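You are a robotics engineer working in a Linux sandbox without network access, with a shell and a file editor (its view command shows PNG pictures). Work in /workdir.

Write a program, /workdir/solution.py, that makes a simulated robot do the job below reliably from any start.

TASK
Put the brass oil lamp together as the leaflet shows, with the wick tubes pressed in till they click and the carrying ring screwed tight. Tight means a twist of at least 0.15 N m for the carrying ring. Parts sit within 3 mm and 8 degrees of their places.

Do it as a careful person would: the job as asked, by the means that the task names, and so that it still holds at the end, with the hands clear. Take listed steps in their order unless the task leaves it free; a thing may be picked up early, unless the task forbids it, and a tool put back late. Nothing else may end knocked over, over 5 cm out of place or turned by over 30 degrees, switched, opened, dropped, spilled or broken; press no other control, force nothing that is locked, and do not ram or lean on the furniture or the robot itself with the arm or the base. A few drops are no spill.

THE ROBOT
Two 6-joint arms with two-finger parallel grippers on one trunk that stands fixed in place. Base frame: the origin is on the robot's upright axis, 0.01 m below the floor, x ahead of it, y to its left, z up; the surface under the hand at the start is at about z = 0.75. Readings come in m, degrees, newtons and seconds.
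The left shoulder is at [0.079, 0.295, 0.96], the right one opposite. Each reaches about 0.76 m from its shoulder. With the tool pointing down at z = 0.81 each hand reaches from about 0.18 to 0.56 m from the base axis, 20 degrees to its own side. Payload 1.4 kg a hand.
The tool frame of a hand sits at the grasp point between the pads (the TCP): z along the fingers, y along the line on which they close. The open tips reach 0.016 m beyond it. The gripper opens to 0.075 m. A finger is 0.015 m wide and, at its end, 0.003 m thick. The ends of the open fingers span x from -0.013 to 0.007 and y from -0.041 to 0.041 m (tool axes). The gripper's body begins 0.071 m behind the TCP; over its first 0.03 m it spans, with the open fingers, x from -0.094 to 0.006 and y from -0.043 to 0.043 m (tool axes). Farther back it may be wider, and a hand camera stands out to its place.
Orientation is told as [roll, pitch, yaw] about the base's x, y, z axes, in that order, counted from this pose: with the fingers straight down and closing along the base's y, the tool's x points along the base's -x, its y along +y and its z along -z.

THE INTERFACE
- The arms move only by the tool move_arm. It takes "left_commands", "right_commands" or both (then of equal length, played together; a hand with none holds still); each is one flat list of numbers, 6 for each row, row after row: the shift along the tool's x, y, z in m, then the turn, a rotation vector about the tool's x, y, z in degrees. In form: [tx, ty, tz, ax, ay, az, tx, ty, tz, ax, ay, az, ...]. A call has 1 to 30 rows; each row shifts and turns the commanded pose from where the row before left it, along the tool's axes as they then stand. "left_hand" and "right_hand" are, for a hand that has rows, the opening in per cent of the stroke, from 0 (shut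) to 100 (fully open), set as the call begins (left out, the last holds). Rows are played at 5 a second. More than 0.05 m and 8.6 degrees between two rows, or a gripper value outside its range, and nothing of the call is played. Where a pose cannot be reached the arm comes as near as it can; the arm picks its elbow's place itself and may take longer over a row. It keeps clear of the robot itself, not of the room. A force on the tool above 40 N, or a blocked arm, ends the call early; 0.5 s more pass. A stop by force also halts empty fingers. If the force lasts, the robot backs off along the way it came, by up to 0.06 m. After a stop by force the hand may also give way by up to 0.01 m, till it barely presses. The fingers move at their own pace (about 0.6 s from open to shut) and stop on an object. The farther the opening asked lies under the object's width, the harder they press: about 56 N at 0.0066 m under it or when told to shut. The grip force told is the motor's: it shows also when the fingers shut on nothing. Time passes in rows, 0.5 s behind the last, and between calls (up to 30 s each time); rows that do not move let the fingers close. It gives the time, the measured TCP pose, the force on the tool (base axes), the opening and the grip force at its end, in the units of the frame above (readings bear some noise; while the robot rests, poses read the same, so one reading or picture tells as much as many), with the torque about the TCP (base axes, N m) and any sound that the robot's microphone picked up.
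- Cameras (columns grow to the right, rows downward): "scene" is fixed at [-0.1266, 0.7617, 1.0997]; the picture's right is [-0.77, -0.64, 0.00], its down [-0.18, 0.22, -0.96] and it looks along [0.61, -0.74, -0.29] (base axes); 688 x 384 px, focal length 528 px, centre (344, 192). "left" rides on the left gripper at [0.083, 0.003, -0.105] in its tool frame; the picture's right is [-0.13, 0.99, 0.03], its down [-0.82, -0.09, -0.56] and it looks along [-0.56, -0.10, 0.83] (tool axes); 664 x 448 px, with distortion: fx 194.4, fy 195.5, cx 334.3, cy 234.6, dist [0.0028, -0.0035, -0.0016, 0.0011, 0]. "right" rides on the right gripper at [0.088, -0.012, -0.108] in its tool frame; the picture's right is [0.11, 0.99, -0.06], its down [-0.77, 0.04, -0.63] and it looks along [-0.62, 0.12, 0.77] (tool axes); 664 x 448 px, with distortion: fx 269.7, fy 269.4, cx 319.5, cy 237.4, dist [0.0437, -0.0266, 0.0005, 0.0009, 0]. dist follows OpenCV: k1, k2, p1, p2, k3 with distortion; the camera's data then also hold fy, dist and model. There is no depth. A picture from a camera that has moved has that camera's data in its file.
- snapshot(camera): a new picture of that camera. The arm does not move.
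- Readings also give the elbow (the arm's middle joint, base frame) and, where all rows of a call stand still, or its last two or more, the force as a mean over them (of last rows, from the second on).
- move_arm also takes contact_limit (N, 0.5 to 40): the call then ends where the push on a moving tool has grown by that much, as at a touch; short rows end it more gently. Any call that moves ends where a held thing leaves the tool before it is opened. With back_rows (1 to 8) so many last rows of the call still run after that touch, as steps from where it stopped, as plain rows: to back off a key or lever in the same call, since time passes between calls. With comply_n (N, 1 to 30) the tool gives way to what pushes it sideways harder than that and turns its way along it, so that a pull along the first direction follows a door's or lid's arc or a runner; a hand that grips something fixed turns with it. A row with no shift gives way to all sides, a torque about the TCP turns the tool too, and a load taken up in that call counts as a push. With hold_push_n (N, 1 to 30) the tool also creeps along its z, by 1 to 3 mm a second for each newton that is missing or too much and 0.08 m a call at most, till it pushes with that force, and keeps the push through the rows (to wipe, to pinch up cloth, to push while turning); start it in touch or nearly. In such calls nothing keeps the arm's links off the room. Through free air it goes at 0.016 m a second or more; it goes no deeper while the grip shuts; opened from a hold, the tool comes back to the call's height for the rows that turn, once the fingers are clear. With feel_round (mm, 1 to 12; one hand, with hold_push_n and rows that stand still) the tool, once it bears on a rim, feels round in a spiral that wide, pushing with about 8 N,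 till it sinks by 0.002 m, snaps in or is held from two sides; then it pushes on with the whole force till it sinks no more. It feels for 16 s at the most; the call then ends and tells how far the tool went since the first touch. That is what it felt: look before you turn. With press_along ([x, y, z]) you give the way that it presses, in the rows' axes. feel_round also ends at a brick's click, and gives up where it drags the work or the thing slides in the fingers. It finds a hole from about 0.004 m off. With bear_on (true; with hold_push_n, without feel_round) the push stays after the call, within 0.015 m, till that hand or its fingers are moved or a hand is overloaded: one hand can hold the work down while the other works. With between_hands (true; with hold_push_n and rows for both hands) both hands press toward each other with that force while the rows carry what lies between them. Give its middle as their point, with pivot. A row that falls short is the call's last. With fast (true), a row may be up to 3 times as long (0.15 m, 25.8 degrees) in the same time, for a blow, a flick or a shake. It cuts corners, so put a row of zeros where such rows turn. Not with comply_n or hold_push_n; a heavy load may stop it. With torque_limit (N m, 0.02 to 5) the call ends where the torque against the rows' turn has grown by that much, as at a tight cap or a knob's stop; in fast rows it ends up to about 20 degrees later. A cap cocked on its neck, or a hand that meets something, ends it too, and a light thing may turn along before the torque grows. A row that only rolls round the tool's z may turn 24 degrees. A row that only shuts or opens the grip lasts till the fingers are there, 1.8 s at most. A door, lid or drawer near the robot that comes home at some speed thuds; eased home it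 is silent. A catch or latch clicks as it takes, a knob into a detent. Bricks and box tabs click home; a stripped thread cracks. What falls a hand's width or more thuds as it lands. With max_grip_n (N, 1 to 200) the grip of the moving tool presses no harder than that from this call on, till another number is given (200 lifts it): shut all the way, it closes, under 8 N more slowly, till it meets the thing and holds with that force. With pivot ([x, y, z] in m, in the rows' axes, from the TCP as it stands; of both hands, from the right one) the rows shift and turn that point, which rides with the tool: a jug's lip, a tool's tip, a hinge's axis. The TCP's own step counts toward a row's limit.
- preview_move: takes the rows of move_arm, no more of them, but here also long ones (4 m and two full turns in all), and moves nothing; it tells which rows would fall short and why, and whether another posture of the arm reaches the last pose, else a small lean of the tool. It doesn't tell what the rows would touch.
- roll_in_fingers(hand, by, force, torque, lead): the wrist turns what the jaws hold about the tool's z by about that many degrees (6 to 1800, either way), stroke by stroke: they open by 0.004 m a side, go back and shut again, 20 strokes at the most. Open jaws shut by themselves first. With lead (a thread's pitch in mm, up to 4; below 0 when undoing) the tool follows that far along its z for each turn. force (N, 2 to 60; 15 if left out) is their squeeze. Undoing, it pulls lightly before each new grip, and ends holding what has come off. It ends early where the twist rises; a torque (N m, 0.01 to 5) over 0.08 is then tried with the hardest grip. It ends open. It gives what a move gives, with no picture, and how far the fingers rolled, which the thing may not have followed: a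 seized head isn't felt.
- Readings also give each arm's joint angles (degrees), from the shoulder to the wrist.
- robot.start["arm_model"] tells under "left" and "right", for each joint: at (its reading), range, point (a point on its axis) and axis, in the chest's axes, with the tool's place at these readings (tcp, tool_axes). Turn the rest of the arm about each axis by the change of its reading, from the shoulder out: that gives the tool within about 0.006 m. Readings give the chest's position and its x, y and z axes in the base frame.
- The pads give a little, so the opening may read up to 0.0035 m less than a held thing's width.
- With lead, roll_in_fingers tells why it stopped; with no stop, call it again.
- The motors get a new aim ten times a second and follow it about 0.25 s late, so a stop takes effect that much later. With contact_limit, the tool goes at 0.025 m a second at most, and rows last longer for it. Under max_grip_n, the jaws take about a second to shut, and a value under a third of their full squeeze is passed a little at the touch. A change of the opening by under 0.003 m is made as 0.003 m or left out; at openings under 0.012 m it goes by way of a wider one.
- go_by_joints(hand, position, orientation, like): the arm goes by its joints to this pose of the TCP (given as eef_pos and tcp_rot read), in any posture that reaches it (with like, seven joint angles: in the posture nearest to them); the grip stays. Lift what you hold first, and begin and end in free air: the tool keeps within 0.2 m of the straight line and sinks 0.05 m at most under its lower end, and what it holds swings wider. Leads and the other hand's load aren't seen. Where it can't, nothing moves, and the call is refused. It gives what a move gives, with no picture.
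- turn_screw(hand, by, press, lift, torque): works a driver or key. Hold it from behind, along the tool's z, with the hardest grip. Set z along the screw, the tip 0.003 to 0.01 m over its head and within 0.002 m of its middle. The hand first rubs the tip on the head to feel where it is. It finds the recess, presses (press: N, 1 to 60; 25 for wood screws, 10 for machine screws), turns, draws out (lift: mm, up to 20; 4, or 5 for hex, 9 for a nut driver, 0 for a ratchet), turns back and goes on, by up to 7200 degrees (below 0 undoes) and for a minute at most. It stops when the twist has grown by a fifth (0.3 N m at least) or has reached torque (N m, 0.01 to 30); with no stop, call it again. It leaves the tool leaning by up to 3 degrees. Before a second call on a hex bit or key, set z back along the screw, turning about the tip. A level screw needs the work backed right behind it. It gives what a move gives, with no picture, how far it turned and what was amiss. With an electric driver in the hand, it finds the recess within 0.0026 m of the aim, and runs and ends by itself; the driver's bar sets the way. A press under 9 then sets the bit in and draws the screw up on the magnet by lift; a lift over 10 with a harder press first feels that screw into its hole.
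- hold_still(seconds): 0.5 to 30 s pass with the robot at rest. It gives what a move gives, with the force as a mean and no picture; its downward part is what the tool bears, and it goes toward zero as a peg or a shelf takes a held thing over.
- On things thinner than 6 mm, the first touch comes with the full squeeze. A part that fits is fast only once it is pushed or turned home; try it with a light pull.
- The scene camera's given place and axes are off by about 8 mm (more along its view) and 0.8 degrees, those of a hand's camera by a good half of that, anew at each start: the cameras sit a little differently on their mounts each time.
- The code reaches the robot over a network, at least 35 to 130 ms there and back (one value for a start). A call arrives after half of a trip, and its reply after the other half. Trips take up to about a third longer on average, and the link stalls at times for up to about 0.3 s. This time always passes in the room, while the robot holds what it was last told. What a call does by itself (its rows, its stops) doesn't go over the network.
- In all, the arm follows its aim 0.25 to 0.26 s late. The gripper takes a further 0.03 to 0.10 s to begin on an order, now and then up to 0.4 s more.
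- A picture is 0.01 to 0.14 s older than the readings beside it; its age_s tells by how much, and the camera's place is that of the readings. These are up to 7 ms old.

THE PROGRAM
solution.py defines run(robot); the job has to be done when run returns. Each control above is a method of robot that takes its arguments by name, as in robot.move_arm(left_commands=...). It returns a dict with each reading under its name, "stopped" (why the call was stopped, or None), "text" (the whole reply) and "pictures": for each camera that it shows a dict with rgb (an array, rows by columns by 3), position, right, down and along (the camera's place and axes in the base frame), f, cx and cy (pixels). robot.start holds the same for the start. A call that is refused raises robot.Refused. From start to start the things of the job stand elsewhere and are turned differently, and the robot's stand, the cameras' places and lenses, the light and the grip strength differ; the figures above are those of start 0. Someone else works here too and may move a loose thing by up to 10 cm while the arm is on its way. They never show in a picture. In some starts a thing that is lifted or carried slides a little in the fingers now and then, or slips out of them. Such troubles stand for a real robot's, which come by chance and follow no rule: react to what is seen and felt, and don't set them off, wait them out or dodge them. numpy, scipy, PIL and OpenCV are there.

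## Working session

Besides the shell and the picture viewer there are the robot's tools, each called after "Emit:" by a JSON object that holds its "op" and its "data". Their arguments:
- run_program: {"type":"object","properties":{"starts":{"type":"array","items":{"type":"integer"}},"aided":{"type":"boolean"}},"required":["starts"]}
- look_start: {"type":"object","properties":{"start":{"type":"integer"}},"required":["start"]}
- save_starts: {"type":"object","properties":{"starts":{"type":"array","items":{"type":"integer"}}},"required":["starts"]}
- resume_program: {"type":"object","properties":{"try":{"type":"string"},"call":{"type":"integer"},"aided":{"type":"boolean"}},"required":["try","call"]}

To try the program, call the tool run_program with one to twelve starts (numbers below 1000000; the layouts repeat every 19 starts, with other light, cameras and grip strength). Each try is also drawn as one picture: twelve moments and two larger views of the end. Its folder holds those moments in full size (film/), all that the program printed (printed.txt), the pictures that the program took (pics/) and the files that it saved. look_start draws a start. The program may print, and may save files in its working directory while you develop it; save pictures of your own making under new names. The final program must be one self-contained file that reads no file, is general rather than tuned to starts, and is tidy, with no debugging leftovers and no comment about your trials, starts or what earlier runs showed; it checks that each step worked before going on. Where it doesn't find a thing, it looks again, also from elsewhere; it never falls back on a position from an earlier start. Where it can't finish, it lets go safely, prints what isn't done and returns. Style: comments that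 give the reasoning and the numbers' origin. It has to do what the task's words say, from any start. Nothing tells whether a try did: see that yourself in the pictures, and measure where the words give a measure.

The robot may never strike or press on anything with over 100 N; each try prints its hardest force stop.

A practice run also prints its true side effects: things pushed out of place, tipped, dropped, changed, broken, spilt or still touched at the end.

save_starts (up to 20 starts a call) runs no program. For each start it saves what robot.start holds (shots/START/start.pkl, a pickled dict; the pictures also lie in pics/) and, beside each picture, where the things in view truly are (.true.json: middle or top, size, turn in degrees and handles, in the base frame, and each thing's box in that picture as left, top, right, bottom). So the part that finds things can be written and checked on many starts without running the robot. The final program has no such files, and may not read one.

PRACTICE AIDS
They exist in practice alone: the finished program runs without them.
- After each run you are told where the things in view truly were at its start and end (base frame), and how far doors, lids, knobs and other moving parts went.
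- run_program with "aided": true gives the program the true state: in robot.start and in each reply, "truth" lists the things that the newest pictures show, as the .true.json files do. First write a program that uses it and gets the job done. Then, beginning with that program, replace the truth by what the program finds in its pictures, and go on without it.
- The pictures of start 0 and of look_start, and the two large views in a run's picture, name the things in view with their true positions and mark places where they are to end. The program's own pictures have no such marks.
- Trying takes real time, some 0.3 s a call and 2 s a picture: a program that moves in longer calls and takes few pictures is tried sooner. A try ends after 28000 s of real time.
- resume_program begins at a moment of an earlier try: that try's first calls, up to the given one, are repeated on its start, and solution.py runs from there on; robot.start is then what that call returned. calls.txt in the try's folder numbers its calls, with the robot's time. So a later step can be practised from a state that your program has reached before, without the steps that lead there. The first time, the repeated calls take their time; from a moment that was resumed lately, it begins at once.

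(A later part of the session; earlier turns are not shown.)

```bash
cd /workdir && wc -l src/*.py dev/*.py && cat solution.py
```

```text
   109 src/10_geometry.py
   150 src/20_kinematics.py
   120 src/25_solids.py
    94 src/27_parts.py
   117 src/30_view.py
   203 src/35_calibration.py
   185 src/40_arm.py
    75 src/45_space.py
   108 src/50_fitting.py
    99 src/53_table.py
   214 src/55_search.py
   130 src/60_bench.py
    81 src/62_stock.py
   112 src/65_grips.py
   156 src/70_handling.py
   188 src/75_job.py
    37 dev/ba.py
   100 dev/base.py
    45 dev/design.py
     7 dev/ed.py
    53 dev/harness.py
    18 dev/kin0.py
     7 dev/ld.py
    10 dev/leaf.py
     6 dev/mod.py
     7 dev/qs.py
    44 dev/rect.py
    35 dev/reg.py
    12 dev/s_survey.py
    50 dev/sfm.py
    12 dev/sheet.py
    14 dev/t_b1.py
    18 dev/t_c1.py
    16 dev/t_cal.py
    19 dev/t_cal10.py
    18 dev/t_cal2.py
    29 dev/t_cal3.py
    15 dev/t_cal4.py
    15 dev/t_cal5.py
    40 dev/t_cal6.py
     6 dev/t_cal7.py
    13 dev/t_cal8.py
    12 dev/t_cal9.py
     7 dev/t_d1.py
    13 dev/t_d2.py
    11 dev/t_dens.py
    11 dev/t_dish.py
    23 dev/t_dish2.py
    15 dev/t_f1.py
    33 dev/t_f2.py
    16 dev/t_fric.py
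    15 dev/t_fric2.py
    13 dev/t_id.py
     9 dev/t_plan.py
     8 dev/t_s1.py
    28 dev/t_shape.py
    14 dev/t_tap.py
     8 dev/tr.py
  3023 total
import sys; sys.path.insert(0,'/workdir/dev')
from rect import *
@guarded
def run(robot):
    j=job(robot,'022_start14/ck_font.pkl'); L,R=j.arms
    j.doubted=[]; j.scale=j.part('foot').scale; j.main=R; j.spot=j.part('foot').T[:2,3]
    j.parts=[p for p in j.parts if p.kind not in('cap','tube')]
    for p in j.parts: p.mass=MASS[p.kind]*j.scale**3
    j.table.__dict__.pop('points')
    j.hunt(np.array([.36,.2])); checkpoint(j,'hunt')
    g=j.fetch('tube',j.site('tube')); t=g.arm.held; checkpoint(j,'took')
    seat=j.insert(g); j.release(g.arm); j.lamp.append(t); j.seat=seat; checkpoint(j,'in')
    j.press(t,seat); checkpoint(j,'pressed')
```

```bash
cd /workdir && cat src/75_job.py src/70_handling.py
```

```text
# --------------------------------------------------------------------- job

STACK = {"foot": 27.2, "baluster": 45, "dish": 19.5, "ball": 21.5, "font": 37.1, "lid": 21.5, "arm": 17.8}
# How deep (mm) a tube's plug goes into its spout, a cap over the wick, and a shield's tang into the arm.
PLUG, COLLAR_TOP, WICK, TANG, HUB_BOTTOM = 9.5, 19.4, 12.8, 13, 24.3


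class Job(Handling):

    def mounted(self, *kinds):
        return [part for part in self.lamp if part.kind in kinds]

    def choose_spot(self):
        """The lamp is built where one hand can stand over it to turn the ring, and the other
        still reaches it well."""
        foot = self.part("foot")
        self.main = main = self.arms[int(self.part("ring").middle[1] < 0)]
        spots = grid(np.arange(0.34, 0.5, 0.01), np.arange(-0.3, 0.301, 0.01), [self.table.z])
        room = self.room(self.parts)[self.table.cell(spots)]
        spots, room = spots[room > 0.075], room[room > 0.075]
        tools = hand_pose(spots + Z * 0.25 * self.scale, azimuth(spots - main.root) + rad([[-85], [0], [85]]), rad(20))
        q = main.joints_for(tools, 3)
        costs = np.where(main.leeway(q) > 0.04, 0.5 * strain(main, q), 99 * norm(spots - main.root, axis=1)).max(0)
        costs += ((norm((spots - self.rig.other(main).root)[:, :2], axis=1) - 0.46) / 0.08) ** 2
        costs += (np.maximum(0, 0.13 - room) / 0.04) ** 2 + (np.maximum(0, 0.39 - spots[:, 0]) / 0.04) ** 2
        costs += 0.7 * sum(self.gap(part, spots) < 0.085 for part in self.parts if part is not foot)
        self.spot = spots[np.argmin(costs)]
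        log('spot', self.spot, costs.min(), [norm((self.spot - a.root)[:2]).round(3) for a in self.arms])

    @staticmethod
    def gap(part, places):
        return cKDTree(part.surface[:, :2]).query(places[..., :2])[0]

    def make_room(self):
        """Moves the parts that lie in the dish, on the lamp's spot, or where the lamp will bar the way to them."""
        font = pose(self.spot + 0.113 * Z) @ spin(Z, azimuth(self.spot - self.main.root) + np.pi / 4)
        lamp = [Thing("foot", pose(self.spot), self.scale), Thing("font", font, self.scale)]
        for thing in self.loose():
            if thing.kind != "foot" and (self.in_dish(thing) or self.gap(thing, self.spot) < 0.085
                                         or not self.within_reach(thing, lamp)):
                self.move(thing, self.handy(thing), self.examine(thing))

    def set_foot(self):
        foot = self.part("foot")
        self.move(foot, Site(pose(self.spot) @ spin(Z, compass(24)), 0, 0), self.examine(foot))
        views = self.close_ups(foot.middle, 0.27, 4, foot, 70)
        outlines = fit(views, [([foot], freedom(0.004, 0.002, 0.005, 0, 0.01))], self.parts, 0.006)[0][0]
        log('foot', foot.T[:3, 3], foot.T[:3, 2], foot.scale, self.scale, likeness(outlines))
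        self.lamp.append(foot)

    def site(self, kind):
        """Where the next part of this kind goes on the lamp as it now stands."""
        mm = MM * self.scale
        if kind == "tube":
            seats, rise = self.part("font").T @ spin(Z, compass(4)) @ pose((SPOUT * mm, 0, (SPOUT_TOP - PLUG) * mm)), PLUG
        elif kind == "cap":
            seats, rise = np.array([tube.T for tube in self.mounted("tube")]) @ pose(Z * COLLAR_TOP * mm), WICK
        elif kind == "shield":
            seats = self.part("arm").T @ spin(Z, compass(2)) @ pose((ARM_END * mm, 0, (ARM_END_TOP - TANG) * mm))
            seats, rise = seats @ spin(Z, np.pi / 2), TANG
        else:
            return self.on_rod(kind)
        seats = np.array([T for T in seats if all(norm((T - part.T)[:3, 3]) > 0.02 for part in self.mounted(kind))])
        goals = (seats[:, None] @ spin(Z, compass(FOLD.get(kind, 24)))).reshape(-1, 4, 4)
        # Far seats come first, while nothing stands in the near ones.
        return Site(goals, (goals[:, 0, 3].max() - goals[:, 0, 3]) / 0.04, rise * mm)

    def on_rod(self, kind):
        mm, foot = MM * self.scale, self.part("foot")
        seat, mouth = sum(STACK.get(part.kind, 0) for part in self.lamp), HUB_BOTTOM * (kind == "arm")
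        across = azimuth(foot.T[:3, 3] - self.main.root) + np.pi / 2
        turns, costs = compass(24), 0
        if kind == "font":
            turns = across + np.pi / 4 + compass(4)
        elif kind == "arm":
            turns = azimuth(self.part("font").T[:3, 0]) + np.pi / 4
            turns = across + wrap(turns - across, np.pi / 2) + compass(2)
        goals = foot.T @ pose(Z * (seat - mouth) * mm) @ spin(Z, turns - azimuth(foot.T[:3, 0]))
        return Site(goals, costs, (ROD_TOP - seat) * mm, mouth * mm, (ROD_TOP - seat + mouth) * mm)

    def watch(self, arm, point):
        """Brings the other hand's camera to where it will see a point once this hand has come down to it."""
        hiders = [(part.body, part.T) for part in self.lamp if part.body.depth(apply(inv(part.T), point)) < -3 * MM]
        for drop in (0, 0.016):
            tool = shifted(arm.tool, -drop * Z)
            hiders += hand_solids(tool, arm.opening) + [(CAMERA, tool)]
        hiders.append((arm.held.body, shifted(arm.held.T, -0.008 * Z)))
        if not self.face(self.rig.other(arm), point, 0.19, [self.look(arm)], hiders, 100):
            raise Failed("no place to watch from")

    def lamp_freedom(self, focus):
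        """The lamp may seem shifted a little, and what is on the rod may have turned about it."""
        play = freedom(0.0015, 0.001)
        play[:6, 5] = 0.02 * np.r_[np.cross(Z, focus - self.lamp[0].T[:3, 3]), Z]
        return play

    def measure(self, arm, start, focus):
        """Fits the held part and the lamp in both hands' pictures."""
        thing = arm.held
        views = [self.look(a) for a in (arm, self.rig.other(arm))]
        before = thing.T, self.lamp[0].T
        turn = start / max(0.025, thing.shape.radius)
        # It can slide and turn between the pads, and a round hub can roll.
        play = np.zeros((7, 7))
        play[:6, :6] = np.kron(np.eye(2), arm.tool[:3, :3]) * (start, 0.5 * MM, start, 0.015, turn, 0.015)
        play[3:6, 6] = thing.T[:3, 2] * turn * (thing.kind in ("font", "arm"))
        found = fit(views, [([thing], play), (self.lamp, self.lamp_freedom(focus))], self.parts, max(0.002, 1.5 * start), focus)
        thing.in_hand = inv(arm.tool) @ thing.T
        log('measure', (step_between(before[0], thing.T) / MM).round(1), 'lamp', (step_between(before[1], self.lamp[0].T) / MM).round(1)[[0, 1, 2, 5]],
            np.round([likeness([o]) for o in found[0][0]], 2), (np.sqrt(np.diag(found[0][1]))[:3] / MM).round(1))
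        show([o.view for o in found[0][0]], [thing] + self.lamp, centre=focus, half=.033)

    def insert(self, grip):
        arm, thing = grip.arm, grip.arm.held
        _, _, rise, mouth, rod = self.site(thing.kind)

        def at(height):
            return self.site(thing.kind).goals[grip.goal] @ pose(Z * height)

        above = at(rise + 0.02) @ inv(thing.in_hand)
        self.reach(arm, above)
        arm.weigh(above)
        log('mass', thing.mass)
        entry = apply(at(rise), Z * mouth)
        self.watch(arm, entry)
        self.measure(arm, 0.002, entry + 0.01 * Z)
        for attempt in range(5):
            arm.glide(at(rise + 0.004) @ inv(thing.in_hand), 0.005)
            self.measure(arm, 0.001, entry)
            # The last bit is left to the shoulder alone, so that no other joint slips.
            point = apply(thing.in_hand, Z * mouth)
            way = arm.jacobian(arm.q, point)[:3, 1]
            ok = arm.trim(point, apply(at(rise), Z * mouth) + 0.003 * way / way[2], 0.4 * MM, tries=6)
            log('trimmed', ok, (step_between(at(rise), thing.T) / MM).round(1))
            arm.follow(arm.q + np.outer(np.linspace(0, 0.012, 6)[1:] / -way[2], np.eye(6)[1]))
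            log('entered', (step_between(at(rise), thing.T) / MM).round(1), arm.force)
            self.measure(arm, 0.001, entry)
            if thing.T[2, 3] < at(rise)[2, 3] - 0.003:
                break
            log('missed', (step_between(at(rise), thing.T) / MM).round(1), arm.force)
        else:
            raise Failed("no entry")
        drop = max(0, rod - headroom(thing.in_hand))
        for height in np.linspace(rise - 0.009, drop, 2 + int(rise / 0.04))[1:]:
            arm.glide(at(height) @ inv(thing.in_hand), 0.008)
            log('lowered', round(height, 4), (step_between(at(height), thing.T) / MM).round(1), arm.force, arm.opening)
            if thing.T[2, 3] > at(height)[2, 3] + 0.015:
                raise Failed("jammed")
        return at(0)

    def press(self, tube, seat):
        """Presses a tube home from above, the fingertips on its collar to both sides of the stem."""
        tips = np.array([0.0015, 0, 0.0165])
        toward, lean = grid(compass(24), rad(np.arange(0, 31, 5))).T
        tools = hand_pose(tube.at(0, 0, COLLAR_TOP), toward, lean) @ pose(-tips)
        costs = []
        for arm in self.arms:
            # The soft wrist should bear as little of the push as can be.
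            levers = arm.jacobian(np.nan_to_num(arm.inverse(tools)), tips)[:, 2, 3:]
            costs.append(comfort(self.space(arm, [tube], alone=True), tools, (norm(levers, axis=1) / 0.03) ** 2,
                                 0.02, shifted(tools, 0.03 * Z), 40))
        k, n = np.unravel_index(np.argmin(costs), np.shape(costs))
        arm, tool = self.arms[k], tools[n]
        log('press', arm.name, np.min(costs), deg(lean[n]), deg(arm.joints_for(tool)).round())
        self.park(self.rig.other(arm))
        self.reach(arm, shifted(tool, 0.03 * Z), 0.02)
        self.arrive(arm, shifted(tool, 0.003 * Z), tips[2])
        arm.follow([arm.q], 3, opening=0.0075, max_grip_n=10)
        log('  opening', arm.opening)
        arm.glide(shifted(tool, -0.002 * Z), 0.003)
        log('  bearing', (step_between(tool, arm.tool) / MM).round(1), arm.force)
        self.rig.heard = ""
        for force in (12, 20, 28):
            arm.push(tips, -force * Z)
            log('  pushed', force, (step_between(tool, arm.tool) / MM).round(1), arm.force, arm.opening)
            if self.rig.heard:
                break
        self.release(arm, 0.03)

    def mount(self, kind):
        grip = self.fetch(kind, self.site(kind))
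        thing = grip.arm.held
        seat = self.insert(grip)
        self.release(grip.arm)
        if kind == "tube":
            self.press(thing, seat)
        thing.T = seat
        self.lamp.append(thing)
# ---------------------------------------------------------------- handling

class Handling(Stock):
    """Takes parts up and sets them down."""

    def plan(self, thing, site):
        grips = []
        for arm in self.arms:
            if norm(thing.middle[:2] - arm.root[:2]) < 0.74 + thing.shape.radius:
                here, there = self.space(arm, alone=True), self.space(arm, [thing], alone=True)
                here.floor = min(thing.lowest, self.table.z + 0.003)
                grips.append(best_grip(thing, site, here, there))
        grip = min(filter(None, grips), key=lambda grip: grip.cost, default=None)
        log('plan', thing.kind, thing.middle.round(3), grip and (grip.arm.name, round(float(grip.cost), 2), grip.hold.spot, round(deg(np.arctan2(-grip.tool[2, 0], -grip.tool[2, 2]))), site.goals[grip.goal][:3, 3].round(3)))
        return grip

    def within_reach(self, thing, extra):
        """Whether a hand could well take a part if these other things stood on the table too."""
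        hold = HOLDS[thing.kind][0]
        for arm in self.arms:
            space = self.space(arm, alone=True, extra=extra)
            space.floor = min(thing.lowest, self.table.z + 0.003)
            if picking(space, thing, hold, *grips_on(thing, hold)).min(initial=np.inf) < 7:
                return True
        return False

    def reach(self, arm, tool, opening=None):
        self.travel(arm, arm.joints_for(tool), opening)

    def in_dish(self, thing):
        return thing.kind == "cap" and thing.lowest > self.table.z + 0.001 and any(
            part.kind == "dish" and norm((part.middle - thing.middle)[:2]) < 0.05 for part in self.parts)

    def refit(self, thing, views):
        """Corrects a loose part's pose. If the last view does not bear it out, it is sought anew."""
        if self.in_dish(thing):
            return
        before, lying = thing.middle, abs(thing.T[2, 2]) < 0.9
        play = freedom(0.003, 0.002, 0.05 if lying else 0.005, 0.08 * (lying or thing.kind in FOLD))
        outlines = fit(views, [([thing], play)], self.parts)[0][0]
        log('refit', thing.kind, ((thing.middle - before) / MM).round(1), np.round([likeness([o]) for o in outlines], 2))
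        show(views, [thing])
        if likeness(outlines) < 0.25 or len(outlines[-1].support) > 15 and likeness(outlines[-1:]) < 0.15:
            self.parts.remove(thing)
            self.hunt(before)
            raise Failed(f"the {thing.kind} is no longer where it was")

    def examine(self, thing):
        views = self.close_ups(thing.middle, 0.155 + 1.3 * min(thing.shape.radius, 0.07), 2, thing)
        self.refit(thing, views)
        return views

    def arrive(self, arm, tool, depth):
        """Brings the open fingers round something, to within about a millimetre."""
        for _ in range(3):
            arm.glide(tool)
            arm.trim(Z * depth, apply(tool, Z * depth), MM, 1.2 * MM, 4)
            miss = apply(arm.tool, Z * depth) - apply(tool, Z * depth)
            log('  arrived', (miss / MM).round(1))
            if norm(miss) < 2.2 * MM:
                return
            arm.glide(tool @ pose(-0.025 * Z))
        raise Failed("the fingers do not get to their place")

    def take(self, thing, grip, views):
        arm, hold = grip.arm, grip.hold
        self.park(self.rig.other(arm))
        self.reach(arm, thing.T @ grip.tool @ pose(-0.04 * Z), opening_for(hold))
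        self.refit(thing, views + [self.look(arm)])
        self.arrive(arm, thing.T @ grip.tool, hold.depth * MM)
        arm.follow([arm.q], 3, opening=0, max_grip_n=hold.squeeze)
        log('  closed', arm.opening, (step_between(thing.T @ grip.tool, arm.tool) / MM).round(1))
        if abs(arm.opening / MM - hold.width * thing.scale) > 4:
            raise Failed(f"the fingers missed the {thing.kind}")
        thing.in_hand, arm.held = squeezed(thing, hold, inv(thing.T) @ arm.tool), thing
        self.lift(arm, 0.04)

    def lift(self, arm, height):
        """Goes up; at the end of its reach the arm has to draw in as well."""
        inward = -heading(azimuth(arm.tool[:3, 3] - arm.root))
        goals = [shifted(arm.tool, height * (Z + share * inward)) for share in (0, 0.3, 0.8)]
        goal = next((goal for goal in goals if arm.line(goal) is not None), goals[0])
        arm.glide(goal)
        if arm.held:
            arm.weigh(goal)

    def release(self, arm, back=0.04):
        arm.held = None
        arm.follow([arm.q], 1, opening=arm.opening + 0.011)
        arm.glide(arm.tool @ pose(-back * Z), rest=0)

    def room(self, without):
        """For each cell of the table, how far it is from anything that stands there, or from the edge."""
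        free = (self.table.heights == 0) & (self.table.margin > 0)
        for part in self.parts:
            if part not in without:
                free[self.table.cell(part.surface)] = False
        return ndimage.distance_transform_edt(free) * self.table.CELL

    def handy(self, thing, site=None):
        """Poses on free table from which an arm can well take a part on to its site: at a middling
        distance, and turned to the arm as it will be there, or lying with its top away from it."""
        tilt = np.arccos(thing.T[2, 2])
        rest = min(rad(RESTS.get(thing.kind, [0])), key=lambda rest: abs(rest - tilt))
        T = pose(R=rot(unit(swing(Z, thing.T[:3, 2])) * (rest - tilt)) @ thing.T[:3, :3]) @ pose(-thing.shape.middle)
        height = self.table.z - apply(T, thing.shape.corners)[:, 2].min()
        spots = grid(np.arange(0.25, 0.6, 0.025), np.arange(-0.55, 0.56, 0.025), [height], compass(24))
        goals = pose(spots[:, :3]) @ spin(Z, spots[:, 3]) @ T
        outline = apply(goals, picked(thinned(thing.shape.surface, 0.012), 40))
        room = np.minimum(self.room([thing])[self.table.cell(outline)],
                          norm((outline - self.spot)[..., :2], axis=2) - 0.09).min(1)
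        goals, spots, room = goals[room > 0.015], spots[room > 0.015, :3], room[room > 0.015]
        costs = []
        for arm in self.arms:
            line, askew = (spots - arm.root)[:, :2], 0
            if rest % np.pi:
                askew = wrap(azimuth(goals[:, :3, 2]) - azimuth(line))
            elif site and thing.kind in FOLD:
                goal = site.goals[np.argmin(site.costs)]
                wanted = azimuth(goal[:3, 0]) - azimuth(goal[:3, 3] - arm.root)
                askew = wrap(azimuth(goals[:, :3, 0]) - azimuth(line) - wanted, 2 * np.pi / FOLD[thing.kind])
            costs.append(((norm(line, axis=1) - (0.33 if rest % np.pi else 0.42)) / 0.07) ** 2 + (askew / 0.8) ** 2)
        crowded = (np.maximum(0, 0.05 - room) / 0.02) ** 2 + (np.maximum(0, 0.33 - spots[:, 0]) / 0.05) ** 2
        way = norm(spots - thing.middle, axis=1)
        return Site(goals, np.min(costs, 0) + crowded + way / 0.25 + 2 * (way < 0.04), 0)

    def set_down(self, arm, goal):
        thing = arm.held
        above = shifted(goal, 0.02 * Z) @ inv(thing.in_hand)
        self.reach(arm, above)
        arm.weigh(above)
        arm.glide(shifted(above, -0.0215 * Z), 0.006)
        thing.T = shifted(goal, (thing.middle - apply(goal, thing.shape.middle)) * (1, 1, 0))
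        self.release(arm)

    def move(self, thing, site, views):
        """Puts a part elsewhere on the table."""
        grip = self.plan(thing, site)
        if not grip:
            raise Failed(f"there is no way to get hold of the {thing.kind}")
        self.take(thing, grip, views)
        self.set_down(grip.arm, site.goals[grip.goal])

    def fetch(self, kind, site):
        """Takes up a part of this kind with a grip that suits the site, if need be after laying it better."""
        things = [part for part in self.loose() if part.kind == kind]
        grips = [self.plan(thing, site) for thing in things] if len(things) > 1 else [None]
        thing = things[np.argmin([grip.cost if grip else np.inf for grip in grips])]
        for bearable in (7, 12, np.inf, np.inf):
            views = self.examine(thing)
            grip = self.plan(thing, site)
            if grip and grip.cost < bearable:
                self.take(thing, grip, views)
                return grip
            self.move(thing, self.handy(thing, site), views)
        raise Failed(f"there is no way to bring the {kind} to its place")
```

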